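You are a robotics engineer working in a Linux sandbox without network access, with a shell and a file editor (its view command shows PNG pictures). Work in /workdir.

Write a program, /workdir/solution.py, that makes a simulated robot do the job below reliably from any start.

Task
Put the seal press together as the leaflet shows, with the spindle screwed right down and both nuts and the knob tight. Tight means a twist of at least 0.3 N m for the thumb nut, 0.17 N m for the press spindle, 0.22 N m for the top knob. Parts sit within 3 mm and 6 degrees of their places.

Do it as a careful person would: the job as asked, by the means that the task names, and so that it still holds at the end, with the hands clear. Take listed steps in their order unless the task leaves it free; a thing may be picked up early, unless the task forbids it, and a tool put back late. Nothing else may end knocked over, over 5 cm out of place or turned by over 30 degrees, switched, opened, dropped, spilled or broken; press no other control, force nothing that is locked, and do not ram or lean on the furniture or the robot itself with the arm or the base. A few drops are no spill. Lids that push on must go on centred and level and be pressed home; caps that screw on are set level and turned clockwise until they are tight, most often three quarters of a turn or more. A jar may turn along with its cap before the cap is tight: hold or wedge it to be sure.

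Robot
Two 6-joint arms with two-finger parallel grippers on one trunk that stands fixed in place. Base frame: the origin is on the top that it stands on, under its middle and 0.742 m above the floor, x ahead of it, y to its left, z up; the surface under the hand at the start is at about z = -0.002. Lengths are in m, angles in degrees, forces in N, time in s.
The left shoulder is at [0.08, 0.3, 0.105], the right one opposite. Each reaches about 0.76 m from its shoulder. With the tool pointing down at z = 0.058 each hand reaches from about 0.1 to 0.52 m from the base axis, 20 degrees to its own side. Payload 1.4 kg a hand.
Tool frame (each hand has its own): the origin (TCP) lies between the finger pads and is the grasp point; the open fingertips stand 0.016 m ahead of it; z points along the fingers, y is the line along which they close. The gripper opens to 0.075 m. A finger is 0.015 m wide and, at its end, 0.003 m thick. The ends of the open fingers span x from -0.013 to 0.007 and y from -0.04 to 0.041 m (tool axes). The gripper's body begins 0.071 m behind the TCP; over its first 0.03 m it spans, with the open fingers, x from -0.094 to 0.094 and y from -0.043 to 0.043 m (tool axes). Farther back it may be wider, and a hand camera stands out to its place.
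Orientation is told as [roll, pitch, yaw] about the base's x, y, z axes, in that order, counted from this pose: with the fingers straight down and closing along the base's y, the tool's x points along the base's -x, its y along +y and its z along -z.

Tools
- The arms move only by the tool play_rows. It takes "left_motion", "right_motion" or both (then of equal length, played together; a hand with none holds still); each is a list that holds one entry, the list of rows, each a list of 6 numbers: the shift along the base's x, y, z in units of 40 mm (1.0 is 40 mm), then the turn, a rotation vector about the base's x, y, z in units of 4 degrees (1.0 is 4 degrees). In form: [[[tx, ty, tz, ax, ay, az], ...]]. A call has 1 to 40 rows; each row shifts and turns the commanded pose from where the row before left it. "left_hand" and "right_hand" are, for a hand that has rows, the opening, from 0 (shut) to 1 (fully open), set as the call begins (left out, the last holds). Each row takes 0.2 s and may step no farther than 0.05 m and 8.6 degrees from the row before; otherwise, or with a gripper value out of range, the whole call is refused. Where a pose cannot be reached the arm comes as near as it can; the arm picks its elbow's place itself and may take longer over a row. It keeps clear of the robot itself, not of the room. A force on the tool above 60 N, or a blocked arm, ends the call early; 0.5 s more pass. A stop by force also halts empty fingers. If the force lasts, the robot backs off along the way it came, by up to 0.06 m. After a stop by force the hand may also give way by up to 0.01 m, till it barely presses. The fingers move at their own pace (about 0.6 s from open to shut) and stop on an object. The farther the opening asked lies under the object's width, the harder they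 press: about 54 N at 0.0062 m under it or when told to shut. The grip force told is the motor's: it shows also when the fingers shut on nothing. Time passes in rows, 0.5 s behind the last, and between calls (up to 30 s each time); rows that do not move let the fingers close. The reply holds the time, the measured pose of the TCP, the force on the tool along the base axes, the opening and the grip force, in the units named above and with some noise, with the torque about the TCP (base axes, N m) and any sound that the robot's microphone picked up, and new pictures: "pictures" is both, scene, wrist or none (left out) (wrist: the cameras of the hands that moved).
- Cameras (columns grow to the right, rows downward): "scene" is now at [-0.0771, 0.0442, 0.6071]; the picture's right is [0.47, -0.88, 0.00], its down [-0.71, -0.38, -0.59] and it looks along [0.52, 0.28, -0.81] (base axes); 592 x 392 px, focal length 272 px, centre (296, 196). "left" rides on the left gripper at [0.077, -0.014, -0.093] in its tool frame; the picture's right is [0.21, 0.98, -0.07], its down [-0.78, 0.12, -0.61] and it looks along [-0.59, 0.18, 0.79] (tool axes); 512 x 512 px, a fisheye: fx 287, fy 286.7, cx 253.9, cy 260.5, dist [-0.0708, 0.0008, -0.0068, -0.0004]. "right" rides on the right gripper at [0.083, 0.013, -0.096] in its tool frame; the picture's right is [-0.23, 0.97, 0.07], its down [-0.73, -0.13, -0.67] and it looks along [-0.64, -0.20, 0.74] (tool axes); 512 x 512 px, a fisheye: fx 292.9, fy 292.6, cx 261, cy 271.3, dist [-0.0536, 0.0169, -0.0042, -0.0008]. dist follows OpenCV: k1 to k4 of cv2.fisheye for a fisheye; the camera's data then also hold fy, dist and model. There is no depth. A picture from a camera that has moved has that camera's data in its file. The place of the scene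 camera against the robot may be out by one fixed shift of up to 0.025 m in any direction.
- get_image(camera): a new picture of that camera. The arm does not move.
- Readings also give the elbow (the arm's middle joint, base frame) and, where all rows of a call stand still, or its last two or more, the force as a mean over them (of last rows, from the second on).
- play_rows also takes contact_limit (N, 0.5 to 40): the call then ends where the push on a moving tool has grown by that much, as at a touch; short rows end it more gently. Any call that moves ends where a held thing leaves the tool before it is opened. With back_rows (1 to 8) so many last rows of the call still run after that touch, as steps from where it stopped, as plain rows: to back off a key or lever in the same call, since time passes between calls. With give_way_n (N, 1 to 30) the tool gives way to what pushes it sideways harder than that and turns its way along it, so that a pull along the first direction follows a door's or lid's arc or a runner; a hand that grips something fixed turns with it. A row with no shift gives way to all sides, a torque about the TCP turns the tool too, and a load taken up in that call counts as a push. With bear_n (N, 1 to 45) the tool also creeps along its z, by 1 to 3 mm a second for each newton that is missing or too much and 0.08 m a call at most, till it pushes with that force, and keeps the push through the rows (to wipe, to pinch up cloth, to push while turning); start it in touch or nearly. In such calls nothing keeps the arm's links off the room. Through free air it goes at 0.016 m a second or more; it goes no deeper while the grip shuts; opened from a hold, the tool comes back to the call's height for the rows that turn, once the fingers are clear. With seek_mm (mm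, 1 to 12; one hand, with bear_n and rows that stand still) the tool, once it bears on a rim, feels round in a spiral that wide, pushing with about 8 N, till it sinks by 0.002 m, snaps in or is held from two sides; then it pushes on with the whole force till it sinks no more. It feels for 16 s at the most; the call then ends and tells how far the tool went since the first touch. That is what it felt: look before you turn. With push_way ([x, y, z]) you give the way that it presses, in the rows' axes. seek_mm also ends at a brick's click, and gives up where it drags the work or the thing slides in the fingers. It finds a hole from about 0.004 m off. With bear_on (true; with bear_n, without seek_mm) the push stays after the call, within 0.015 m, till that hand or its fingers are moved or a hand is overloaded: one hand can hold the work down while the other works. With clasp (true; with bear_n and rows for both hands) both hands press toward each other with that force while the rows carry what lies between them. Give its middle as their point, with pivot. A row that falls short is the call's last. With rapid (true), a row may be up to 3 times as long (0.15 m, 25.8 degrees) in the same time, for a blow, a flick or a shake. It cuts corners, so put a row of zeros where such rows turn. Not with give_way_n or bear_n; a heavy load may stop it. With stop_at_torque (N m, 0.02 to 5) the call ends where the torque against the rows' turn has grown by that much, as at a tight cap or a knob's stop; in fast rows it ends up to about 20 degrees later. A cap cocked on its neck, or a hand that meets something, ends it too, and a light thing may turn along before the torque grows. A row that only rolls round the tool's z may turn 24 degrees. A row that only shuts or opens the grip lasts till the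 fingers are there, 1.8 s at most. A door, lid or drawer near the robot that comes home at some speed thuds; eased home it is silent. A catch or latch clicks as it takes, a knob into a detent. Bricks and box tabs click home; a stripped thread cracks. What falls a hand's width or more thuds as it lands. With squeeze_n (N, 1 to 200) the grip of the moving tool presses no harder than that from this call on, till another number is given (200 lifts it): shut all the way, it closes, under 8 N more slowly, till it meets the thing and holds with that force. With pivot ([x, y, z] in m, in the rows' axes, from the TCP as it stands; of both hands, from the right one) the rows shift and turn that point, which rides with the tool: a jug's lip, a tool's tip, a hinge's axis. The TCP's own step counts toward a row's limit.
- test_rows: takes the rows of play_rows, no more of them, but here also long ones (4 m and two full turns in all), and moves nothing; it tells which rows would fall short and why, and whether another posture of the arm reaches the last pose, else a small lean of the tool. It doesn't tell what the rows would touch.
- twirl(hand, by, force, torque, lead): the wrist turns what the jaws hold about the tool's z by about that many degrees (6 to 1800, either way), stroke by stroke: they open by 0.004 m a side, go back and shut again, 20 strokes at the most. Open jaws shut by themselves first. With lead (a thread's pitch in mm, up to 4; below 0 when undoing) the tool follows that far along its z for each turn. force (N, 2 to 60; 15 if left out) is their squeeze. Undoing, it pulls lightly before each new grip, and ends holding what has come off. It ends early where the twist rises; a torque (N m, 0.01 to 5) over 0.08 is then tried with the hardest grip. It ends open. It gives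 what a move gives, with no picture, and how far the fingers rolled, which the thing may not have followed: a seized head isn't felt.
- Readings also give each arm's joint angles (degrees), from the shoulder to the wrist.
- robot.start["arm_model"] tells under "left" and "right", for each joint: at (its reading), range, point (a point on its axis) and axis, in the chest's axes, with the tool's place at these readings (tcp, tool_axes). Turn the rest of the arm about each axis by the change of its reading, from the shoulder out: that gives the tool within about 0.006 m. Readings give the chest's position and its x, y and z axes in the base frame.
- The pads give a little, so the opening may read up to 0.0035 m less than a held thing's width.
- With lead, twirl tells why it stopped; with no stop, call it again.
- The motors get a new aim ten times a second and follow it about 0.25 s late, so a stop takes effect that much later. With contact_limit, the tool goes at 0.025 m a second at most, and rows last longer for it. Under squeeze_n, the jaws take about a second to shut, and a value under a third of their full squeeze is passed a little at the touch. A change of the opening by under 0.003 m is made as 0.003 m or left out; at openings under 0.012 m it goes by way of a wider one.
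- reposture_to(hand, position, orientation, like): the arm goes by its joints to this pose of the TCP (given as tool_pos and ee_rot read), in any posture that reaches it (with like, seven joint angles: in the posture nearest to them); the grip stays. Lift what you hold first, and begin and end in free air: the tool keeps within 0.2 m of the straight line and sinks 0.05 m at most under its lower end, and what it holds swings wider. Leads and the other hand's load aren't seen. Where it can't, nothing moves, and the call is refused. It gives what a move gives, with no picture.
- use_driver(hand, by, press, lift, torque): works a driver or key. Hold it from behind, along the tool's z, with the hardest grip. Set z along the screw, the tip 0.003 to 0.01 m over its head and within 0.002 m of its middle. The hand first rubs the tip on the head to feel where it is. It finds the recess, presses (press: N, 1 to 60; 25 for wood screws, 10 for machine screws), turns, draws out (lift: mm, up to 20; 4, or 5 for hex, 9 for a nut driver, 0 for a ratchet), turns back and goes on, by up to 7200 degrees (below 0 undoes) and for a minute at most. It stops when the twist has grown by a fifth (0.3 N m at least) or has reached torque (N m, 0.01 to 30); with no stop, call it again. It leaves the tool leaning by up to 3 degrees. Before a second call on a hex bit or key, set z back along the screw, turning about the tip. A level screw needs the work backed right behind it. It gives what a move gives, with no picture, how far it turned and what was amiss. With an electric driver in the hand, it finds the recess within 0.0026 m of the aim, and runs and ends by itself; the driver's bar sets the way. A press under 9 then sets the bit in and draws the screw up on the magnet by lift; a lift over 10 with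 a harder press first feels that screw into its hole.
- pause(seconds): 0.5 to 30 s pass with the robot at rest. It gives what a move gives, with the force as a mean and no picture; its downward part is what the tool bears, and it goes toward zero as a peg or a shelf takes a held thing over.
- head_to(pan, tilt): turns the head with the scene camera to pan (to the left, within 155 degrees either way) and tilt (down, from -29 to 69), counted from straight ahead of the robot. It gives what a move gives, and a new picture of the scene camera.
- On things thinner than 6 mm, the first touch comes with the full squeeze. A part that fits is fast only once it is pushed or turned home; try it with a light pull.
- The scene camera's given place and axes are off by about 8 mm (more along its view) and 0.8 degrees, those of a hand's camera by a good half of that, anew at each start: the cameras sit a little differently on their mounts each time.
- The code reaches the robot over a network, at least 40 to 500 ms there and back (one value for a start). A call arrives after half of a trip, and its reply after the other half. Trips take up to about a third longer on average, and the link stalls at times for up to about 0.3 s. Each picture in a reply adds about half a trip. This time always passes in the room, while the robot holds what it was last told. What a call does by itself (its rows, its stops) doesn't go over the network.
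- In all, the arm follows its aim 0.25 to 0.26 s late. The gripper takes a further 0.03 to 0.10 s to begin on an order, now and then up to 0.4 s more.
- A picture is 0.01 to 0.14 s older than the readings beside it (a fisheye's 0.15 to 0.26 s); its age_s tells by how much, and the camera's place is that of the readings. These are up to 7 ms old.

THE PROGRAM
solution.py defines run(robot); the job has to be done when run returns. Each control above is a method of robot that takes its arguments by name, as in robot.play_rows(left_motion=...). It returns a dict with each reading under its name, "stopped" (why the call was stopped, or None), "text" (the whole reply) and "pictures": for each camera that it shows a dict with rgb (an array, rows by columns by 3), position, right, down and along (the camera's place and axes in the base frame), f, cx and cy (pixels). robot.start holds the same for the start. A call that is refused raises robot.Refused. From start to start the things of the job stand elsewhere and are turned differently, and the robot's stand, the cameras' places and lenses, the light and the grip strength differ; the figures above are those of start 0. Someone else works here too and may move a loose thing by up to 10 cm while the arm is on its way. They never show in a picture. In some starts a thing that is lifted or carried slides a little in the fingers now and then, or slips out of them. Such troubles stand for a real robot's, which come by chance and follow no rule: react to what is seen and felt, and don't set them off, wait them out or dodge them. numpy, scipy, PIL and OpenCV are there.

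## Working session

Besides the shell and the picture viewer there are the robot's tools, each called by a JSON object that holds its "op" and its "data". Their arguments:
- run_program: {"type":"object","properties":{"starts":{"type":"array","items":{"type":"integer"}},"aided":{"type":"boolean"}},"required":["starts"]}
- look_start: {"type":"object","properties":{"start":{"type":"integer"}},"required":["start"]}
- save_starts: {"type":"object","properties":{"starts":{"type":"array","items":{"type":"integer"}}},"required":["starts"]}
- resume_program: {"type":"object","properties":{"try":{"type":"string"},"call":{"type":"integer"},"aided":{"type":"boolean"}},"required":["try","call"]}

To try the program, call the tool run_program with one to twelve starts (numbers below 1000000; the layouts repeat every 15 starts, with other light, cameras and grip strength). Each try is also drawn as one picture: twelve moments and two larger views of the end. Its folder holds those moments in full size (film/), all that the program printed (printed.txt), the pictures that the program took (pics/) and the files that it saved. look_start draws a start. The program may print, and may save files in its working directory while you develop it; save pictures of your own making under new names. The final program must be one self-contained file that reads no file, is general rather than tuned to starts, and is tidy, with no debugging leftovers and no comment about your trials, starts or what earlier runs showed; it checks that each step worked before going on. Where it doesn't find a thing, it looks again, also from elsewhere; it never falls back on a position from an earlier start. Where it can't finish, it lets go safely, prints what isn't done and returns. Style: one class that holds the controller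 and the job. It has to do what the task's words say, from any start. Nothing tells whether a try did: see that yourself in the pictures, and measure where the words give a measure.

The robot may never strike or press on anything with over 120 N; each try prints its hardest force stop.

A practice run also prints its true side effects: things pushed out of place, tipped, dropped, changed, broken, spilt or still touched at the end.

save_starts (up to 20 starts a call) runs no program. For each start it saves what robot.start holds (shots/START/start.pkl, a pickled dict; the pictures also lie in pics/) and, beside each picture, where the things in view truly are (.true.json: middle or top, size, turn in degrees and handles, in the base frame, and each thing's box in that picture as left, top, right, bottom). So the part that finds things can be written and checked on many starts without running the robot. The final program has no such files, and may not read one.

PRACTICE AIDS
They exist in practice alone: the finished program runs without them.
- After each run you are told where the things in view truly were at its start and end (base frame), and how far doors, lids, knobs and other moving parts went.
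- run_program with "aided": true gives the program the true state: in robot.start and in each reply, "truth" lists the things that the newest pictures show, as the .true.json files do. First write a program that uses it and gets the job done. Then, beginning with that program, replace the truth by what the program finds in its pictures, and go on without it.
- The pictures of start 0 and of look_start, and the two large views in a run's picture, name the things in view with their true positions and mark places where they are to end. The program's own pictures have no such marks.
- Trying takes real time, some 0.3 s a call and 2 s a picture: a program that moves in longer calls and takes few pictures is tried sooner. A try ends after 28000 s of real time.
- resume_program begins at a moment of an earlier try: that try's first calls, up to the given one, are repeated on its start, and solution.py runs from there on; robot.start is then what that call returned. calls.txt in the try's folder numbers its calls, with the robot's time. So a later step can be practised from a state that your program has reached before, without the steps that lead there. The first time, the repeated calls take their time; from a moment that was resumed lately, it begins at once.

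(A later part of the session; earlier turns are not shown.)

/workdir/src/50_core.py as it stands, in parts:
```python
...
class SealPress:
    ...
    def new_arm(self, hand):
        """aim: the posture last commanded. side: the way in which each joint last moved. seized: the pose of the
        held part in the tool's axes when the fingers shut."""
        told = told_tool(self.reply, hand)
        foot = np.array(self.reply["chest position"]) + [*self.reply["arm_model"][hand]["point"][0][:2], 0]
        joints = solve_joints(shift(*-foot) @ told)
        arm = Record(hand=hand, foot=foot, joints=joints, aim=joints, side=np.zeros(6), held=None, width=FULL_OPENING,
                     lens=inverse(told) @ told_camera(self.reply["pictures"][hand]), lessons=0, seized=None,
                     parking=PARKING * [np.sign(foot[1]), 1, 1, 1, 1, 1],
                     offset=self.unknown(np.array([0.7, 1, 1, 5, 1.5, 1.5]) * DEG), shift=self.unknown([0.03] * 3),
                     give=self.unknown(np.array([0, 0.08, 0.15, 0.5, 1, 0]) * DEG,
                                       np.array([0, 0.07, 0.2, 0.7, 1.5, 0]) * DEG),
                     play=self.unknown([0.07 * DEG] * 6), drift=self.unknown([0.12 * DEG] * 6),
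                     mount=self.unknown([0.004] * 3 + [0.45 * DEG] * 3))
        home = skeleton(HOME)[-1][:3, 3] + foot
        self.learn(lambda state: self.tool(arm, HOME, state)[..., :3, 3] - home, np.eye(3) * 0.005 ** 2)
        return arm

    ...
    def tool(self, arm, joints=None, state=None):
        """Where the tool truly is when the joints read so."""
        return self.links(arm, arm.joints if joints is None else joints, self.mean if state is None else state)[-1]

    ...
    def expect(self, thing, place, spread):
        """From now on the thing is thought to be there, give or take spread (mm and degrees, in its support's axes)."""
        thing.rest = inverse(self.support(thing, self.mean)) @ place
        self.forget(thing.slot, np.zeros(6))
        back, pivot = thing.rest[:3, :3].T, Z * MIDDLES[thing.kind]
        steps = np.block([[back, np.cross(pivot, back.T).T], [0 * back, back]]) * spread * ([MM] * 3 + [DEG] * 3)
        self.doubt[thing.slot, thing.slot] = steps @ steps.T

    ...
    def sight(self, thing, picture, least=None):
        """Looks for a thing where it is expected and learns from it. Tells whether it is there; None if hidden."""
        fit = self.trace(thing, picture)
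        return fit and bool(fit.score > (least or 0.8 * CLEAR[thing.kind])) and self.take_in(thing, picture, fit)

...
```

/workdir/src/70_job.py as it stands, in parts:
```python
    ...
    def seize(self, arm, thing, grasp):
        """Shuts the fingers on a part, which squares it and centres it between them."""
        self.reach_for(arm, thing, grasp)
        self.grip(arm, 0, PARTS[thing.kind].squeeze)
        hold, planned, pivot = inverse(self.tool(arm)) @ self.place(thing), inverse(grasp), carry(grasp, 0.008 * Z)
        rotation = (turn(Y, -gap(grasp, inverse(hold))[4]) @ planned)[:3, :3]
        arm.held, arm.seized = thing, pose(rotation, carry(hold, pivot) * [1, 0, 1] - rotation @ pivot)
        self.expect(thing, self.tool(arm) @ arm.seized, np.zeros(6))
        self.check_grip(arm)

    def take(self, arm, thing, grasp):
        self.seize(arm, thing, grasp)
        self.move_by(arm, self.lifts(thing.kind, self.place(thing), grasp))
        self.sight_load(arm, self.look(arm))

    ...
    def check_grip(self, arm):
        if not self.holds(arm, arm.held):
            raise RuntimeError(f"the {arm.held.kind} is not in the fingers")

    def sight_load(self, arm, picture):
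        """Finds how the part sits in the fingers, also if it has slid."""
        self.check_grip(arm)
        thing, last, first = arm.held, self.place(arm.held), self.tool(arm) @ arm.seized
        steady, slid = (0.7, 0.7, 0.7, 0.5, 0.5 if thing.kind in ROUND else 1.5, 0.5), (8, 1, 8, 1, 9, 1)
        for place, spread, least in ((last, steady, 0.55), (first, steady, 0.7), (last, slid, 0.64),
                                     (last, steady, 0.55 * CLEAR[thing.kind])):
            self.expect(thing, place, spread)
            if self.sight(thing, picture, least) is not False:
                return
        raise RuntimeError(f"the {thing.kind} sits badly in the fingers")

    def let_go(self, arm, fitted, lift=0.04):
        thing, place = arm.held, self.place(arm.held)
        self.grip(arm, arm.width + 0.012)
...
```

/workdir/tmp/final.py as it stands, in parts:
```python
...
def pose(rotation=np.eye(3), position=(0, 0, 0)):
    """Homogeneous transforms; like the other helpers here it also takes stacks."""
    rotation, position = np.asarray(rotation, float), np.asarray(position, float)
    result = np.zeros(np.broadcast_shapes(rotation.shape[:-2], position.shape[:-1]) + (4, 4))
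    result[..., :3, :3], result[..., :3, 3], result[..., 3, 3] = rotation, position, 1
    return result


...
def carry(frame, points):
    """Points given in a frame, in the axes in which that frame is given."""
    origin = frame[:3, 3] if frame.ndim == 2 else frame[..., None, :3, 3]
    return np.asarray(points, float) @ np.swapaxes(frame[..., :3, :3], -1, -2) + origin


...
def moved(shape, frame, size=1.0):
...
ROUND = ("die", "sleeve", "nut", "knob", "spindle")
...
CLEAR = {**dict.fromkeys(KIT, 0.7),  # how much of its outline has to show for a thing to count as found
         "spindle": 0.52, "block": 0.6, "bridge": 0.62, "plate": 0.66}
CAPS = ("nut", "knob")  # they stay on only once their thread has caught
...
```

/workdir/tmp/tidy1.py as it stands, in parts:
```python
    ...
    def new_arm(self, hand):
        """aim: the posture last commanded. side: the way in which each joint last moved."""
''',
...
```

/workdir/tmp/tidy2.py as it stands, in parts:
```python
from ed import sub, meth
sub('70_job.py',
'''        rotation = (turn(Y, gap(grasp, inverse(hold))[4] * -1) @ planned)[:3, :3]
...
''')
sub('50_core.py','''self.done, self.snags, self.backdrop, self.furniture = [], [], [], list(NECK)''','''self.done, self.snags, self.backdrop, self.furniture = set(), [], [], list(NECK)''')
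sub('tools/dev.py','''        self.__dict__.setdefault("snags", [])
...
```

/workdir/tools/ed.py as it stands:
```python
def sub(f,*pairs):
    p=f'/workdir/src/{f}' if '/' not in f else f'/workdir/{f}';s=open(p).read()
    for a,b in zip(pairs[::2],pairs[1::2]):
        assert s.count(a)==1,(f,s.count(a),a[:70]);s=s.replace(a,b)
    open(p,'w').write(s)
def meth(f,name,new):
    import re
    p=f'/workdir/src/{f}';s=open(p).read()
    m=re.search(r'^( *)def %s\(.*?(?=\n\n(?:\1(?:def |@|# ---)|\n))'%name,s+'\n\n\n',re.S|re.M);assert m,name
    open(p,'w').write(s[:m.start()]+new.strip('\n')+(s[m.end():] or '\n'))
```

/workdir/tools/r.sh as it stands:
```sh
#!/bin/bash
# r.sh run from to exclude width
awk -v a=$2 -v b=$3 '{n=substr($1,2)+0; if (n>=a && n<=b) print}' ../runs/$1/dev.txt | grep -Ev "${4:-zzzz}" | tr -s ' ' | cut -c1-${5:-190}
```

```bash
cd /workdir && cp -r src tmp/src_ctx13 && cd tools && python3 - <<'E'
from ed import *
sub('50_core.py','''"""aim: the posture last commanded. side: the way in which each joint last moved. seized: the pose of the
        held part in the tool's axes when the fingers shut."""''','''"""aim: the posture last commanded. side: the way in which each joint last moved."""''',
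 ' lessons=0, seized=None,',' lessons=0,')
sub('70_job.py','''        arm.held, arm.seized = thing, pose(rotation, carry(hold, pivot) * [1, 0, 1] - rotation @ pivot)
        self.expect(thing, self.tool(arm) @ arm.seized, np.zeros(6))
''','''        arm.held, hold = thing, pose(rotation, carry(hold, pivot) * [1, 0, 1] - rotation @ pivot)
        self.expect(thing, self.tool(arm) @ hold, np.zeros(6))
''')
meth('70_job.py','sight_load','''
    def sight_load(self, arm, picture):
        """Finds how the part sits in the fingers, also if it has slid."""
        self.check_grip(arm)
        thing, place = arm.held, self.place(arm.held)
        steady = (0.7, 0.7, 0.7, 0.5, 0.5 if thing.kind in ROUND else 1.5, 0.5)
        jolted, slid = (2, 1, 2, 1, 3, 1), (8, 1, 8, 1, 9, 1)
        for spread, least in ((steady, 0.55), (jolted, 0.86), (slid, 0.86 if thing.kind in CAPS else 0.64),
                              (steady, 0.55 * CLEAR[thing.kind])):
            self.expect(thing, place, spread)
            if self.sight(thing, picture, least) is not False:
                return
        raise RuntimeError(f"the {thing.kind} sits badly in the fingers")
''')
E
cd .. && ./build.sh && cat tools/dev.py && cat tools/sl3.py && cat runs/043_start113/printed.txt | cut -c1-200 | head -40
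```

```text
# ================================================================ development only
import glob, json, os, pickle, sys, time, traceback
cv2.setNumThreads(1)
np.set_printoptions(suppress=True, linewidth=200, precision=2)
NAMES = {"counter die": "die", "spring sleeve": "sleeve", "die plate": "plate", "press bridge": "bridge", "thumb nut": "nut",
         "press spindle": "spindle", "fly arm": "fly arm", "top knob": "knob", "spindle block": "block"}
U6 = np.array([MM] * 3 + [DEG] * 3)


def shelve(index, reply):
    os.makedirs("my", exist_ok=True)
    for camera, p in reply["pictures"].items():
        if "rgb" in p:
            p["file"] = os.path.abspath(f"my/{index}_{camera}.png")
            cv2.imwrite(p["file"], p.pop("rgb")[..., ::-1])


class Dev(SealPress):
    out, log, depth = None, [], 0

    def say(self, *a):
        text = " ".join(map(str, a))
        text = text if "\n" in text else " ".join(text.replace("[ ", "[").replace(" ]", "]").replace(", ", " ").split()).replace("[ ", "[")
        print(f"[{len(Dev.log)} {self.reply.get('time', 0):.0f}s]" + " " * Dev.depth, text, file=Dev.out or sys.stdout, flush=True)

    def call(self, name, **k):
        if Dev.out and Dev.log:
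            shelve(len(Dev.log), Dev.log[-1][2])
        super().call(name, **k)
        r = self.reply
        Dev.log.append((name, k, r))
        if r["stopped"]:
            self.say("STOPPED", name, r["stopped"])
        extra = [l for l in r["text"].split("\n") if l.split(":")[0] not in self.robot.start["text"] and "joints allow" not in l and "mean force" not in l and l != r["stopped"] and "stops so far" not in l]
        if extra:
            self.say("TEXT", extra)
        if os.path.exists("/workdir/STOP"):
            raise KeyboardInterrupt

    def survey(self):
        if self.worker is None:
            super().survey()

    def learn(self, miss, noise, gate=np.inf):
        value, slopes = self.linearise(miss)
        self.surprise = value @ np.linalg.solve(slopes @ self.doubt @ slopes.T + noise, value)
        return super().learn(miss, noise, gate)

    def truth_of(self, thing):
        T = [t for t in self.reply.get("truth") or [] if NAMES.get(t["name"]) == thing.kind]
        if not T:
            return ""
        top = max(p.corners[:, 2].max() for p in SHAPES[thing.kind]) * self.size
        c = carry(self.place(thing), [0, 0, top / 2])
        t = min(T, key=lambda t: norm(t["centre"] - c))
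        return f"err {((c - t['centre']) / MM).round(1)} true {t['centre']} yaw {t['yaw']} tilt {t['tilt']}"

    def match(self, picture, shape, view, free, around=()):
        self.last_prior = view(self.mean)
        self.last_fit = super().match(picture, shape, view, free, around)
        return self.last_fit

    def sight_fingers(self, picture):
        super().sight_fingers(picture)
        self.say("fingers", self.last_fit and round(self.last_fit.score, 2), round(self.surprise), self.mean[picture["arm"].mount] / U6)

    def sight(self, thing, picture, *a, **k):
        self.surprise, self.last_fit = -1, None
        ok = super().sight(thing, picture, *a, **k)
        f = self.last_fit
        if f is not None:
            held = any(a.held is thing for a in self.arms)
            self.note(thing, picture, f, ok)
            self.say("see", thing.kind, "held" * held, "OK" if ok else "no", f"sc {f.score:.2f} sh {f.shown:.2f} len {f.length.sum():.0f} d {norm(f.frame[:3, 3]):.2f} chi {self.surprise:.0f}",
                     (gap(self.last_prior, f.frame) / U6).round(1), self.truth_of(thing))
        return ok

    def note(self, thing, picture, f, ok):
        self.reply.setdefault("fits", []).append(dict(
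            kind=thing.kind, ok=ok, frame=f.frame, prior=self.last_prior, score=f.score, pixels=f.pixels.astype(np.float32), support=(f.support / f.length).astype(np.float32),
            held=any(a.held is thing for a in self.arms), size=self.size, fitted=thing.fitted, camera=picture["arm"].hand if picture["arm"] else "scene", eye=self.camera(picture),
            free=cv2.imencode(".png", picture["free"])[1],
            around=[(o.kind, rescaled(inverse(self.place(thing)) @ self.place(o), 1 / self.size)) for o in self.things if o is not thing and o.found]))

    def status(self, thing, label=""):
        arm = self.worker
        T = inverse(self.place(self.base)) @ self.place(thing)
        self.say(label, f"w {arm.width / MM:.1f} F {self.reply[arm.hand + '_force']} M {self.reply[arm.hand + '_ft_torque']}",
                 f"part {(T[:3, 3] / self.mm).round(1)} lag {((arm.aim - arm.joints) / DEG).round(1)} roll {arm.joints[5] / DEG:.0f}", self.truth_of(thing).split("true")[-1])

    def report(self):
        m = self.mean
        B = self.place(self.base)
        self.say("k", round(self.size, 4), "table", m[self.table_slot] / MM, "base", B[:3, 3] / MM, round(heading(B[:, 0]) / DEG, 2))
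        for a in self.arms:
            if a.lessons:
                self.say(a.hand, "off", m[a.offset] / DEG, "shift", m[a.shift] / MM, "give", m[a.give][1:5] / DEG, "play", m[a.play] / DEG, "mount", m[a.mount] / U6)

    def mark(self, label, prefix="mark"):
        if not Dev.out:
            return
        state = {k: v for k, v in self.__dict__.items() if k not in ("robot", "reply", "last_fit")}
        key = (self.reply["time"], self.reply["left_tool_pos"], self.reply["right_tool_pos"])
        pickle.dump((key, state), open(f"{prefix}_{len(Dev.log):04d}_{label}.pkl", "wb"))
        prefix == "mark" and self.say("=== MARK", label, f"cpu {time.process_time():.0f} wall {time.time() - Dev.t0:.0f}")

    def resume(self):
        r = self.robot.start
        best = []
        for p in glob.glob("/workdir/runs/*_start%s/mark_*.pkl" % os.getcwd().split("start")[-1]):
            key, state = pickle.load(open(p, "rb"))
            best.append((abs(key[0] - r["time"]) * 1e-4 + norm(np.r_[key[1], key[2]] - np.r_[r["left_tool_pos"], r["right_tool_pos"]]), p))
        e, p = min(best)
        self.say("resumed", p, e)
        self.__dict__.update(pickle.load(open(p, "rb"))[1])
        for t in self.kit:
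            t.__dict__.setdefault("fallen", not t.found)
            t.__dict__.setdefault("trail", []), t.__dict__.setdefault("upended", False)
        self.__dict__.setdefault("snags", [])
        self.done = set(self.done)
        return p

    def step(self, kind, x):
        self.mark(kind.replace(" ", ""))
        self.report()
        if len(self.done) >= OPT.get("steps", 99):
            raise KeyboardInterrupt
        return super().step(kind, x)

    def judge(self, kind, picture, *a):
        merit, place, fit = super().judge(kind, picture, *a)
        if fit is not None and hasattr(fit, "colours") and fit.score > 0.45:
            self.say("see cand", kind, f"face {np.arccos(place[2, 2].clip(-1, 1)) / DEG:.0f} m {merit:.2f} sc {fit.score:.2f} col {fit.colours.min():.2f} sh {fit.shown:.2f} len {fit.length.sum():.0f}", (place[:3, 3] / MM).round())
        return merit, place, fit

    def welcome(self, thing, place, picture, fit):
        super().welcome(thing, place, picture, fit)
        self.note(thing, picture, fit, thing.found)
        self.say("FOUND", thing.kind, thing.found, f"face {np.arccos(place[2, 2].clip(-1, 1)) / DEG:.0f} sc {fit.score:.2f} col {fit.colours.min():.2f} len {fit.length.sum():.0f} chi {self.surprise:.0f}", (self.middle(thing) / MM).round(), self.truth_of(thing))

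    def discover(self, picture, things):
        self.mark("look", "look")
        super().discover(picture, things)
        if not all(t.found for t in things):
            self.say("not found", [t.kind for t in things if not t.found])

    def recover(self):
        self.say("!!! TROUBLE", sys.exc_info()[1], "@", ">".join(f.name for f in traceback.extract_tb(sys.exc_info()[2]) if f.name != "outer"))
        super().recover()
        self.mark("recovered")


def traced(name):
    inner = getattr(Dev, name)

    def outer(self, *a, **k):
        def short(v):
            if isinstance(v, Record):
                return getattr(v, "hand", None) or getattr(v, "kind", "rec")
            if isinstance(v, np.ndarray):
                return str((v[:3, 3] / MM).round(1)) if v.shape == (4, 4) else str((v / DEG).round()) if v.shape == (6,) else str(v.round(3)) if v.size < 6 else f"arr{v.shape}"
            if isinstance(v, (list, tuple)):
                return "(" + ",".join(map(short, v[:4])) + ")"
            return "pic" if isinstance(v, dict) else f"{v:.4f}" if isinstance(v, float) else "fn" if callable(v) else str(v)
        self.say(">", name, *map(short, a), *(f"{n}={short(v)}" for n, v in k.items()))
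        Dev.depth += 1
        try:
            result = inner(self, *a, **k)
        finally:
            Dev.depth -= 1
        arm = next((v for v in a if isinstance(v, Record) and hasattr(v, "hand")), self.worker)
        info = ""
        if arm:
            info = f"w {arm.width / MM:.1f} F {self.reply[arm.hand + '_force']} M {self.reply[arm.hand + '_ft_torque']} tcp {(self.tool(arm)[:3, 3] / MM).round(1)}"
            if arm.held:
                T = inverse(self.place(self.base)) @ self.place(arm.held)
                info += f" part {(T[:3, 3] / self.mm).round(1)} tilt {(T[:2, 2] / DEG).round(1)} yaw {heading(T[:, 0]) / DEG:.1f}"
        thing = arm and (arm.held or next((v for v in a if isinstance(v, Record) and hasattr(v, "kind")), None))
        self.say("<", name, short(result), info, self.truth_of(thing).split("true")[-1] if thing else "")
        return result
    setattr(Dev, name, outer)


OPT = {}
exec(open("/workdir/tools/opt.py").read())
for _name in OPT.get("trace", "").split():
    if hasattr(Dev, _name):
        traced(_name)


def run(robot):
    Dev.out, Dev.t0 = open("dev.txt", "w"), time.time()
    job = Dev.__new__(Dev)
    job.robot, job.reply = robot, robot.start
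    try:
        if robot.start["time"] > 1:
            job.resume()
        else:
            job.__init__(robot)
        if "experiment" in OPT:
            OPT["experiment"](job)
        else:
            job.work()
    except BaseException:
        job.say(traceback.format_exc())
        print(traceback.format_exc()[-300:])
    job.mark("end")
    for index, (name, k, r) in enumerate([("start", {}, robot.start)] + Dev.log):
        shelve(index, r)
    pickle.dump([("start", {}, robot.start)] + Dev.log, open("log.pkl", "wb"))
import sys;pats=sys.argv[1:];sys.argv=sys.argv[:1]
from sl2 import *
out=[]
for pat in pats:
  for d in sorted(glob.glob('/workdir/runs/'+pat)):
    if not os.path.exists(d+'/log.pkl'):continue
    L=pickle.load(open(d+'/log.pkl','rb'))
    E=[(i,err(f,f['frame'],r)) for i,(n,k,r) in enumerate(L) for f in r.get('fits',[]) if f['ok'] and not f['held'] and f['camera']!='scene']
    for i,(n,k,r) in enumerate(L):
        F=[f for f in r.get('fits',[]) if f['held'] and f['kind'] in ('nut','knob','die')]
        if not F:continue
        f=F[0];b=np.median([e for j,e in sorted(E,key=lambda e:abs(e[0]-i))[:12]],0)
        e=err(f,f['frame'],r)-b
        out.append((f['kind'],f['score'],f['support'].mean()))
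        if f['score']<.6:print(d.split('/')[-1].replace('_start',':'),i,f['kind'],f"{f['score']:.2f} share {f['support'].mean():.2f}",(e/MM).round().astype(int),f"-> {F[-1]['score']:.2f} {F[-1]['support'].mean():.2f}")
for k in ('nut','knob','die'):print(k,np.percentile([o[2] for o in out if o[0]==k],[1,5,25,50]))
Trouble: the right arm stopped in row 12 (right hand): the held thing left the tool; the commanded pose is now the measured one.
Trouble: the nut is not where it was.
Trouble: the right arm stopped in row 9 (right hand): the held thing left the tool; the commanded pose is now the measured one.
Trouble: the right arm stopped in row 1 (right hand): the held thing left the tool; the commanded pose is now the measured one.
Trouble: the fly arm is not where it was.
Trouble: the fly arm is not where it was.
Trouble: the right arm met something.
Trouble: the right arm met something.
Trouble: the fly arm is not where it was.
Trouble: the fly arm is not where it was.
Trouble: the fly arm is not where it was.
Trouble: the fly arm is not in the fingers.
Trouble: the right arm stopped in row 4 (right hand): the held thing left the tool; the commanded pose is now the measured one.
The seal press is put together.
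```

```bash
cd /workdir/tools && grep -n "MARK\|TROUBLE" ../runs/043_start113/dev.txt | cut -c1-210; cat opt.py
```

```text
87:[13 35s] === MARK die cpu 12 wall 64
143:[47 91s] === MARK sleeve cpu 18 wall 136
200:[95 163s] === MARK sleeve cpu 24 wall 225
262:[170 271s] === MARK plate cpu 31 wall 345
315:[214 341s] === MARK bridge cpu 39 wall 428
362:[291 442s] === MARK nut cpu 45 wall 539
435:[376 652s] === MARK nut cpu 52 wall 770
464:[390 677s] !!! TROUBLE the right arm stopped in row 12 (right hand): the held thing left the tool; the commanded pose is now the measured one @ fit>bring>travel>glide
465:[396 683s] === MARK recovered cpu 57 wall 802
506:[405 705s] !!! TROUBLE the nut is not where it was @ fit>prepare>make_ready>take>seize>reach_for
507:[411 712s] === MARK recovered cpu 65 wall 830
620:[479 833s] !!! TROUBLE the right arm stopped in row 9 (right hand): the held thing left the tool; the commanded pose is now the measured one @ fit>bring>travel>glide
621:[485 839s] === MARK recovered cpu 81 wall 962
767:[705 1245s] === MARK spindle cpu 107 wall 1397
837:[794 1445s] === MARK flyarm cpu 115 wall 1624
906:[896 1582s] !!! TROUBLE the right arm stopped in row 1 (right hand): the held thing left the tool; the commanded pose is now the measured one @ fit>bring>travel>glide
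907:[902 1588s] === MARK recovered cpu 125 wall 1740
1005:[989 1846s] !!! TROUBLE the fly arm is not where it was @ fit>prepare>make_ready>turn_over>reach_for
1006:[994 1852s] === MARK recovered cpu 267 wall 2071
1044:[1003 1933s] !!! TROUBLE the fly arm is not where it was @ fit>prepare>make_ready>turn_over>reach_for
1045:[1003 1933s] === MARK recovered cpu 332 wall 2181
1155:[1106 2235s] !!! TROUBLE the right arm met something @ fit>prepare>make_ready>turn_over>move_by>glide
1156:[1112 2242s] === MARK recovered cpu 488 wall 2577
1174:[1135 2301s] !!! TROUBLE the right arm met something @ fit>prepare>make_ready>turn_over>move_by>glide
1175:[1141 2308s] === MARK recovered cpu 513 wall 2671
1220:[1187 2412s] !!! TROUBLE the fly arm is not where it was @ fit>prepare>make_ready>take>seize>reach_for
1221:[1187 2412s] === MARK recovered cpu 562 wall 2790
1252:[1196 2451s] !!! TROUBLE the fly arm is not where it was @ fit>prepare>make_ready>take>seize>reach_for
1253:[1201 2457s] === MARK recovered cpu 590 wall 2849
1284:[1210 2494s] !!! TROUBLE the fly arm is not where it was @ fit>prepare>make_ready>take>seize>reach_for
1285:[1215 2500s] === MARK recovered cpu 614 wall 2903
1352:[1254 2601s] !!! TROUBLE the fly arm is not in the fingers @ fit>prepare>make_ready>take>sight_load>check_grip
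1353:[1260 2608s] === MARK recovered cpu 664 wall 3041
1431:[1282 2690s] !!! TROUBLE the right arm stopped in row 4 (right hand): the held thing left the tool; the commanded pose is now the measured one @ fit>take>move_by>glide
1432:[1288 2697s] === MARK recovered cpu 712 wall 3147
1566:[1342 2820s] === MARK knob cpu 759 wall 3303
1649:[1417 2989s] === MARK end cpu 766 wall 3508
OPT.update(trace="locate make_ready take seize put_down shove turn_over staging drag bring set_on seize_again uncover hover pass_gate push_home start_thread is_fast screw_down tighten height_on_seat let_go")
```

```bash
cd /workdir/tools && ./r.sh 043_start113 894 1290 "see (cand|base|nut|sleeve|plate|bridge|die|knob|spindle|block)|fingers \[|height_on_seat|not found" 200 | head -150
```

```text
[896 1582s] STOPPED play_rows stopped in row 1 (right hand): the held thing left the tool; the commanded pose is now the measured one
[896 1582s] TEXT ['heard: thud']
[896 1582s] !!! TROUBLE the right arm stopped in row 1 (right hand): the held thing left the tool; the commanded pose is now the measured one @ fit>bring>travel>glide
[902 1588s] === MARK recovered cpu 125 wall 1740
[902 1588s] > make_ready fly arm 0
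[902 1588s] > locate fly arm
[904 1591s] FOUND fly arm True face 80 sc 0.83 col 0.86 len 553 chi 1 [483. -229. 7.] err [-0.7 -0.5 2.8] true [0.483 -0.233 0.005] yaw 169.0 tilt 80
[906 1620s] FOUND fly arm True face 80 sc 0.94 col 0.84 len 589 chi 1 [484. -228. 7.] err [-0.2 0.4 3.] true [0.483 -0.233 0.005] yaw 169.0 tilt 80
[906 1620s] < locate None w 75.1 F [-2.1 -1.0 -1.5] M [0.04 0.03 0.0] tcp [484. -227.6 96.9] [0.483 -0.233 0.005] yaw 169.0 tilt 80
[906 1620s] > staging fly arm 0
[906 1620s] < staging (right,[-1. 12.8 4.6],[415.2 -311.5 6.5]) w 75.1 F [-2.1 -1.0 -1.5] M [0.04 0.03 0.0] tcp [484. -227.6 96.9] [0.483 -0.233 0.005] yaw 169.0 tilt 80
[908 1647s] see fly arm OK sc 0.88 sh 1.00 len 559 d 0.22 chi 0 [0.1 -0.6 -0.1 -0.6 0. 0.1] err [-0.1 0.4 3.] true [0.483 -0.233 0.005] yaw 169.0 tilt 80
[908 1647s] > take right fly arm [-1. 12.8 4.6]
[908 1647s] > seize right fly arm [-1. 12.8 4.6]
[911 1652s] see fly arm OK sc 0.81 sh 1.00 len 683 d 0.18 chi 25 [0.2 -1.3 -0.1 -3. 0.3 1.] err [-0.2 0.5 2.9] true [0.483 -0.233 0.005] yaw 169.0 tilt 80
[913 1655s] see fly arm OK sc 0.81 sh 1.00 len 694 d 0.17 chi 28 [0.4 -2. 0.5 -3.1 -0. 0.6] err [-0. 0.4 2.2] true [0.483 -0.233 0.005] yaw 169.0 tilt 80
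[917 1660s] < seize None w 9.2 F [-5.2 -0.4 2.3] M [-0.01 -0.24 0.01] tcp [484.9 -224. 19.2] part [-209.2 -50.3 12.] tilt [-31.7 46.4] yaw -145.5 [0.483 -0.235 0.005] yaw 170.0 tilt 80
[919 1662s] see fly arm held OK sc 0.91 sh 0.64 len 467 d 0.15 chi 3 [-0.5 1.2 -0. 0.7 -0.1 -0.9] err [-0.5 1.9 4.2] true [0.482 -0.229 0.034] yaw 169.0 tilt 80
[919 1662s] < take None w 9.2 F [0.9 0.4 -5.5] M [0.02 0.0 0.06] tcp [484. -217.4 49.3] part [-203.1 -54.7 45.5] tilt [-31.3 46.8] yaw -146.2 [0.482 -0.229 0.034] yaw 169.0 tilt 80
[919 1662s] > put_down right [415.2 -311.5 6.5]
[920 1664s] > hover right [-206.3 66.2 21.5] 0.0050 0
[921 1666s] < hover None w 9.2 F [0.4 0.6 -1.0] M [-0.01 0.04 -0.04] tcp [416.3 -313.9 28.] part [-224.2 71.5 22.3] tilt [-39.8 39.9] yaw -135.1 [0.416 -0.324 0.013] yaw -179.0 tilt 81
[927 1672s] > let_go right False
[929 1676s] < let_go None w 21.1 F [2.4 0.9 -1.6] M [-0.02 -0.07 -0.05] tcp [417.3 -315.2 61.7]
[929 1676s] < put_down None w 21.1 F [2.4 0.9 -1.6] M [-0.02 -0.07 -0.05] tcp [417.3 -315.2 61.7]
[929 1676s] > locate fly arm
[931 1678s] FOUND fly arm True face 80 sc 0.82 col 0.80 len 553 chi 1 [415. -320. 8.] err [-0.6 1.1 3.6] true [0.416 -0.325 0.005] yaw -179.0 tilt 80
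[931 1678s] < locate None w 75.1 F [-5.5 1.0 -2.0] M [-0.03 -0.06 -0.01] tcp [415. -320.6 98.9] [0.416 -0.325 0.005] yaw -179.0 tilt 80
[931 1678s] > turn_over fly arm (arr(1 4 4),arr(6 4 4))
[934 1706s] see fly arm OK sc 0.83 sh 1.00 len 707 d 0.18 chi 28 [-0.1 -1.9 0.7 -3.2 -0.1 0.8] err [-0.9 0.9 3.] true [0.416 -0.325 0.005] yaw -179.0 tilt 80
[936 1708s] see fly arm OK sc 0.84 sh 1.00 len 722 d 0.17 chi 36 [0.2 -1.2 0.8 -3.6 0. 0.6] err [-1. 0.6 2.5] true [0.416 -0.325 0.005] yaw -179.0 tilt 80
[952 1731s] < turn_over None w 17.0 F [-6.3 -15.9 -7.2] M [-0.04 -0.55 0.96] tcp [423.6 -281.2 36.1] [0.414 -0.327 0.003] yaw 176.0 tilt 106
[952 1731s] > locate fly arm
[980 1763s] FOUND fly arm True face 80 sc 0.83 col 0.78 len 535 chi 2 [413. -323. 5.] err [-1.5 0.3 3.8] true [0.414 -0.327 0.003] yaw 176.0 tilt 106
[982 1791s] FOUND fly arm True face 80 sc 0.89 col 0.64 len 544 chi 4 [413. -322. 8.] err [-1.2 0.5 3.9] true [0.414 -0.327 0.003] yaw 176.0 tilt 106
[984 1818s] FOUND fly arm True face 80 sc 0.91 col 0.53 len 551 chi 4 [413. -321. 8.] err [-1.6 1.2 3.9] true [0.414 -0.327 0.003] yaw 176.0 tilt 106
[984 1818s] < locate None w 75.1 F [5.3 -0.7 1.4] M [0.01 0.01 0.04] tcp [411.2 -322.8 98.3] [0.414 -0.327 0.003] yaw 176.0 tilt 106
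[984 1818s] > turn_over fly arm (arr(1 4 4),arr(6 4 4))
[987 1843s] see fly arm OK sc 0.68 sh 1.00 len 674 d 0.18 chi 7 [-0.2 -0.6 2.4 1.8 -0.3 -0.2] err [-1.6 -0.6 3.3] true [0.414 -0.327 0.003] yaw 176.0 tilt 106
[989 1846s] see fly arm no sc 0.76 sh 1.00 len 727 d 0.17 chi 42 [0.9 -3.8 0.3 -3.2 0.2 1.4] err [-1.6 -0.6 3.3] true [0.414 -0.327 0.003] yaw 176.0 tilt 106
[989 1846s] !!! TROUBLE the fly arm is not where it was @ fit>prepare>make_ready>turn_over>reach_for
[994 1852s] === MARK recovered cpu 267 wall 2071
[994 1852s] > make_ready fly arm 0
[994 1852s] > locate fly arm
[996 1855s] FOUND fly arm True face 80 sc 0.83 col 0.78 len 547 chi 1 [413. -323. 5.] err [-1.1 0.4 3.7] true [0.414 -0.327 0.003] yaw 176.0 tilt 106
[998 1881s] FOUND fly arm True face 80 sc 0.90 col 0.66 len 536 chi 4 [413. -322. 8.] err [-1.1 0.6 3.7] true [0.414 -0.327 0.003] yaw 176.0 tilt 106
[1000 1908s] FOUND fly arm True face 80 sc 0.91 col 0.54 len 554 chi 4 [413. -322. 8.] err [-1.7 0.9 4.2] true [0.414 -0.327 0.003] yaw 176.0 tilt 106
[1000 1908s] < locate None w 75.1 F [-4.7 0.8 -2.2] M [-0.03 -0.03 0.04] tcp [413. -323. 98.3] [0.414 -0.327 0.003] yaw 176.0 tilt 106
[1000 1908s] > turn_over fly arm (arr(1 4 4),arr(6 4 4))
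[1003 1933s] see fly arm no sc 0.75 sh 1.00 len 703 d 0.18 chi 45 [0.8 -4.9 2.8 -3.5 -0.1 1.4] err [-1.7 0.9 4.2] true [0.414 -0.327 0.003] yaw 176.0 tilt 106
[1003 1933s] !!! TROUBLE the fly arm is not where it was @ fit>prepare>make_ready>turn_over>reach_for
[1003 1933s] === MARK recovered cpu 332 wall 2181
[1003 1933s] > make_ready fly arm 0
[1003 1933s] > locate fly arm
[1005 1936s] FOUND fly arm True face 80 sc 0.82 col 0.78 len 539 chi 1 [413. -323. 5.] err [-1.3 0.1 3.8] true [0.414 -0.327 0.003] yaw 176.0 tilt 106
[1007 1963s] FOUND fly arm True face 80 sc 0.89 col 0.68 len 538 chi 4 [413. -322. 8.] err [-1.1 0.5 3.7] true [0.414 -0.327 0.003] yaw 176.0 tilt 106
[1009 1989s] FOUND fly arm True face 80 sc 0.92 col 0.55 len 558 chi 4 [413. -322. 8.] err [-1.6 1. 4.3] true [0.414 -0.327 0.003] yaw 176.0 tilt 106
[1009 1989s] < locate None w 75.1 F [-2.5 0.3 -2.3] M [-0.07 -0.02 0.01] tcp [413.2 -323.4 97.7] [0.414 -0.327 0.003] yaw 176.0 tilt 106
[1009 1989s] > staging fly arm 0
[1009 1989s] < staging (right,[-4. 13. 4.6],[390.1 -311.6 6.4]) w 75.1 F [-2.5 0.3 -2.3] M [-0.07 -0.02 0.01] tcp [413.2 -323.4 97.7] [0.414 -0.327 0.003] yaw 176.0 tilt 106
[1011 2013s] see fly arm OK sc 0.91 sh 1.00 len 564 d 0.22 chi 2 [0.5 -0.1 0.3 2. -0.1 -0.1] err [-1.3 0.8 4.] true [0.414 -0.327 0.003] yaw 176.0 tilt 106
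[1011 2013s] > take right fly arm [-4. 13. 4.6]
[1011 2013s] > seize right fly arm [-4. 13. 4.6]
[1014 2018s] see fly arm OK sc 0.66 sh 1.00 len 617 d 0.17 chi 1 [-0.7 -1.2 0.7 0.4 -0.2 -0.2] err [-1.4 0.4 3.5] true [0.414 -0.327 0.003] yaw 176.0 tilt 106
[1016 2021s] see fly arm OK sc 0.64 sh 1.00 len 624 d 0.17 chi 0 [-0.4 -0.5 0.3 0.2 -0. -0.1] err [-1.6 0.3 3.2] true [0.414 -0.327 0.003] yaw 176.0 tilt 106
[1020 2026s] < seize None w 9.2 F [1.6 -1.5 3.2] M [0.04 0.22 0.09] tcp [407.4 -322.6 19.6] part [-225.3 76.2 16.6] tilt [-35.6 42.4] yaw -140.0 [0.414 -0.327 0.003] yaw 176.0 tilt 106
[1022 2029s] see fly arm held OK sc 0.78 sh 0.67 len 428 d 0.15 chi 0 [-0.1 0.4 -0. -0.1 0.2 0.] err [-1. -0.2 2.8] true [0.396 -0.333 0.033] yaw 176.0 tilt 106
[1022 2029s] < take None w 9.2 F [1.1 0.8 -6.6] M [-0.07 -0.08 -0.06] tcp [390.3 -328.3 49.2] part [-216.5 93.9 48.8] tilt [-35.5 42.7] yaw -140.0 [0.396 -0.333 0.033] yaw 176.0 tilt 106
[1022 2029s] > put_down right [390.1 -311.6 6.4]
[1023 2031s] > hover right [-188.6 83.8 21.5] 0.0050 0
[1024 2034s] < hover None w 9.2 F [0.0 -0.2 -2.0] M [0.06 0.07 0.02] tcp [386.6 -313.8 27.4] part [-205.7 89.1 22.9] tilt [-39.6 40.2] yaw -135.4 [0.393 -0.325 0.014] yaw -180.0 tilt 81
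[1030 2039s] > let_go right False
[1032 2043s] < let_go None w 21.1 F [0.5 0.8 -1.8] M [0.07 -0.05 0.04] tcp [394.5 -315.5 63.3]
[1032 2043s] < put_down None w 21.1 F [0.5 0.8 -1.8] M [0.07 -0.05 0.04] tcp [394.5 -315.5 63.3]
[1032 2043s] > locate fly arm
[1034 2046s] FOUND fly arm True face 80 sc 0.82 col 0.79 len 556 chi 2 [393. -320. 8.] err [-0.3 -0. 3.9] true [0.393 -0.324 0.005] yaw -180.0 tilt 80
[1034 2046s] < locate None w 74.4 F [-4.7 1.0 -1.6] M [-0.07 0.0 0.05] tcp [388.8 -320.8 98.5] [0.393 -0.324 0.005] yaw -180.0 tilt 80
[1034 2046s] > turn_over fly arm (arr(1 4 4),arr(6 4 4))
[1037 2074s] see fly arm OK sc 0.83 sh 1.00 len 706 d 0.18 chi 23 [-0. -1.6 -0.3 -2.8 -0.1 0.7] err [-0.5 0.5 3.4] true [0.393 -0.324 0.005] yaw -180.0 tilt 80
[1039 2078s] see fly arm OK sc 0.85 sh 1.00 len 729 d 0.17 chi 36 [-0.1 -1.7 0.7 -3.4 0.1 0.6] err [-0.7 0.3 2.6] true [0.393 -0.324 0.005] yaw -180.0 tilt 80
[1055 2101s] < turn_over None w 17.0 F [-5.9 -10.8 -3.9] M [0.05 -0.25 0.38] tcp [394.7 -274.1 37.4] [0.395 -0.324 0.003] yaw 179.0 tilt 106
[1055 2101s] > locate fly arm
[1077 2126s] FOUND fly arm True face 80 sc 0.83 col 0.78 len 543 chi 2 [394. -320. 5.] err [-1. -0.2 4.1] true [0.395 -0.324 0.003] yaw 179.0 tilt 106
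[1079 2152s] FOUND fly arm True face 80 sc 0.88 col 0.65 len 538 chi 3 [394. -319. 7.] err [-0.9 0.8 3.2] true [0.395 -0.324 0.003] yaw 179.0 tilt 106
[1081 2178s] FOUND fly arm True face 80 sc 0.91 col 0.53 len 560 chi 4 [394. -319. 8.] err [-1.6 1.1 3.5] true [0.395 -0.324 0.003] yaw 179.0 tilt 106
[1081 2178s] < locate None w 75.1 F [2.6 -0.4 0.5] M [0.05 -0.03 0.03] tcp [393.4 -319.3 98.4] [0.395 -0.324 0.003] yaw 179.0 tilt 106
[1081 2178s] > turn_over fly arm (arr(1 4 4),arr(6 4 4))
[1084 2204s] see fly arm OK sc 0.76 sh 1.00 len 711 d 0.18 chi 39 [0.1 -4. 2.6 -3.5 -0.1 1.5] err [-1.6 0.2 1.8] true [0.395 -0.324 0.003] yaw 179.0 tilt 106
[1086 2208s] see fly arm OK sc 0.76 sh 1.00 len 755 d 0.17 chi 26 [0. -1.9 0.1 -2.7 0.3 1.1] err [-1.8 0.8 1.] true [0.395 -0.324 0.003] yaw 179.0 tilt 106
[1106 2235s] !!! TROUBLE the right arm met something @ fit>prepare>make_ready>turn_over>move_by>glide
[1112 2242s] === MARK recovered cpu 488 wall 2577
[1112 2242s] > make_ready fly arm 0
[1112 2242s] > locate fly arm
[1114 2246s] FOUND fly arm True face 80 sc 0.84 col 0.81 len 555 chi 1 [393. -306. 8.] err [-1. -0.3 3.7] true [0.394 -0.31 0.005] yaw 177.0 tilt 80
[1114 2246s] < locate None w 75.1 F [2.9 -0.1 0.0] M [-0.05 0.04 0.0] tcp [394.6 -320.2 97.4] [0.394 -0.31 0.005] yaw 177.0 tilt 80
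[1114 2246s] > turn_over fly arm (arr(1 4 4),arr(6 4 4))
[1117 2274s] see fly arm OK sc 0.84 sh 1.00 len 709 d 0.18 chi 18 [-0.5 -1.5 -0.5 -2.4 0.1 0.7] err [-1.4 0.3 3.1] true [0.394 -0.31 0.005] yaw 177.0 tilt 80
[1119 2277s] see fly arm OK sc 0.83 sh 1.00 len 716 d 0.17 chi 25 [0.2 -1.4 0.4 -3. -0. 0.7] err [-1.4 0.3 2.5] true [0.394 -0.31 0.005] yaw 177.0 tilt 80
[1135 2301s] !!! TROUBLE the right arm met something @ fit>prepare>make_ready>turn_over>move_by>glide
[1141 2308s] === MARK recovered cpu 513 wall 2671
[1141 2308s] > make_ready fly arm 0
[1141 2308s] > locate fly arm
[1163 2333s] FOUND fly arm True face 80 sc 0.83 col 0.78 len 545 chi 2 [391. -315. 5.] err [-1.2 -0.5 3.6] true [0.392 -0.319 0.003] yaw 175.0 tilt 106
[1163 2333s] < locate None w 74.7 F [-4.9 0.1 -1.1] M [-0.07 0.01 0.02] tcp [391.4 -306.3 96.2] [0.392 -0.319 0.003] yaw 175.0 tilt 106
[1163 2333s] > staging fly arm 0
[1163 2333s] < staging None w 74.7 F [-4.9 0.1 -1.1] M [-0.07 0.01 0.02] tcp [391.4 -306.3 96.2] [0.392 -0.319 0.003] yaw 175.0 tilt 106
[1163 2333s] > drag fly arm
[1180 2378s] < drag True w 43.7 F [0.3 0.3 -1.5] M [-0.04 -0.05 0.04] tcp [433. -278.1 55.4] [0.364 -0.29 0.003] yaw 174.0 tilt 106
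[1180 2378s] > locate fly arm
[1182 2380s] FOUND fly arm True face 80 sc 0.77 col 0.77 len 547 chi 13 [364. -285. 6.] err [-0.6 0.4 4.2] true [0.364 -0.29 0.003] yaw 174.0 tilt 106
[1182 2380s] < locate None w 74.7 F [4.7 0.5 0.2] M [-0.07 -0.02 0.01] tcp [361.4 -287.4 95.2] [0.364 -0.29 0.003] yaw 174.0 tilt 106
[1182 2380s] > staging fly arm 0
[1182 2380s] < staging (right,[-0. 12.3 4.6],[386.2 -337.6 6.3]) w 74.7 F [4.7 0.5 0.2] M [-0.07 -0.02 0.01] tcp [361.4 -287.4 95.2] [0.364 -0.29 0.003] yaw 174.0 tilt 106
[1184 2407s] see fly arm OK sc 0.75 sh 1.00 len 547 d 0.23 chi 6 [0. -2.1 -0.5 -3.4 -0.2 1.] err [-0.6 0.5 3.9] true [0.364 -0.29 0.003] yaw 174.0 tilt 106
[1184 2407s] > take right fly arm [-0. 12.3 4.6]
[1184 2407s] > seize right fly arm [-0. 12.3 4.6]
[1187 2412s] see fly arm no sc 0.38 sh 0.93 len 690 d 0.17 chi -1 [-0.9 2.5 -5.6 0.3 3.4 0.1] err [-0.6 0.5 3.8] true [0.364 -0.29 0.003] yaw 174.0 tilt 106
[1187 2412s] !!! TROUBLE the fly arm is not where it was @ fit>prepare>make_ready>take>seize>reach_for
[1187 2412s] === MARK recovered cpu 562 wall 2790
[1187 2412s] > make_ready fly arm 0
[1187 2412s] > locate fly arm
[1189 2415s] FOUND fly arm True face 80 sc 0.78 col 0.76 len 549 chi 20 [364. -285. 6.] err [-0.7 0.4 4.4] true [0.364 -0.29 0.003] yaw 174.0 tilt 106
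[1189 2415s] < locate None w 74.7 F [0.3 -0.1 -2.7] M [-0.03 0.0 -0.02] tcp [363.8 -284.5 95.6] [0.364 -0.29 0.003] yaw 174.0 tilt 106
[1189 2415s] > staging fly arm 0
[1189 2415s] < staging (right,[-2.1 13.1 4.6],[365.1 -311.6 6.3]) w 74.7 F [0.3 -0.1 -2.7] M [-0.03 0.0 -0.02] tcp [363.8 -284.5 95.6] [0.364 -0.29 0.003] yaw 174.0 tilt 106
[1191 2443s] see fly arm OK sc 0.77 sh 1.00 len 544 d 0.23 chi 2 [0.2 -2. -0.5 -2. -0.2 1.] err [-0.6 0.4 4.] true [0.364 -0.29 0.003] yaw 174.0 tilt 106
[1191 2443s] > take right fly arm [-2.1 13.1 4.6]
[1191 2443s] > seize right fly arm [-2.1 13.1 4.6]
[1194 2448s] see fly arm OK sc 0.39 sh 0.98 len 689 d 0.17 chi 19 [-1. 3. -6.3 0.5 3.2 0.7] err [-0.3 5.4 4.4] true [0.364 -0.29 0.003] yaw 174.0 tilt 106
[1196 2451s] see fly arm no sc 0.38 sh 1.00 len 704 d 0.17 chi -1 [-0.2 -0.5 -0.4 0. 0.3 -0.6] err [-0.3 5.4 4.4] true [0.364 -0.29 0.003] yaw 174.0 tilt 106
[1196 2451s] !!! TROUBLE the fly arm is not where it was @ fit>prepare>make_ready>take>seize>reach_for
[1201 2457s] === MARK recovered cpu 590 wall 2849
[1201 2457s] > make_ready fly arm 0
[1201 2457s] > locate fly arm
[1203 2460s] FOUND fly arm True face 80 sc 0.77 col 0.78 len 544 chi 25 [364. -285. 6.] err [-0.8 0.3 4.6] true [0.364 -0.29 0.003] yaw 174.0 tilt 106
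[1203 2460s] < locate None w 74.7 F [-2.8 -0.5 -1.5] M [-0.07 -0.03 -0.03] tcp [363.9 -281.1 96.4] [0.364 -0.29 0.003] yaw 174.0 tilt 106
[1203 2460s] > staging fly arm 0
[1203 2460s] < staging (right,[2.1 13.1 4.6],[386.3 -337.7 6.3]) w 74.7 F [-2.8 -0.5 -1.5] M [-0.07 -0.03 -0.03] tcp [363.9 -281.1 96.4] [0.364 -0.29 0.003] yaw 174.0 tilt 106
[1205 2486s] see fly arm OK sc 0.76 sh 1.00 len 546 d 0.23 chi 3 [0.3 -2.2 -0.8 -1.7 -0.3 1.] err [-0.7 0.3 4.1] true [0.364 -0.29 0.003] yaw 174.0 tilt 106
[1205 2486s] > take right fly arm [2.1 13.1 4.6]
[1205 2486s] > seize right fly arm [2.1 13.1 4.6]
[1208 2490s] see fly arm OK sc 0.39 sh 0.97 len 725 d 0.18 chi 18 [-1.4 1.2 -5.1 0.4 3.3 -0.6] err [-0.7 4.3 4.] true [0.364 -0.29 0.003] yaw 174.0 tilt 106
[1210 2494s] see fly arm no sc 0.35 sh 1.00 len 743 d 0.17 chi -1 [0.3 0. -0.7 -0.8 0.5 -1.3] err [-0.7 4.3 4.] true [0.364 -0.29 0.003] yaw 174.0 tilt 106
[1210 2494s] !!! TROUBLE the fly arm is not where it was @ fit>prepare>make_ready>take>seize>reach_for
[1215 2500s] === MARK recovered cpu 614 wall 2903
[1215 2500s] > make_ready fly arm 0
[1215 2500s] > locate fly arm
[1217 2503s] FOUND fly arm True face 80 sc 0.76 col 0.76 len 544 chi 21 [364. -286. 6.] err [-0.7 0.1 4.4] true [0.364 -0.29 0.003] yaw 174.0 tilt 106
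[1217 2503s] < locate None w 74.7 F [3.8 0.1 0.7] M [-0.03 -0.02 -0.02] tcp [364. -283.2 97.4] [0.364 -0.29 0.003] yaw 174.0 tilt 106
[1217 2503s] > staging fly arm 0
```

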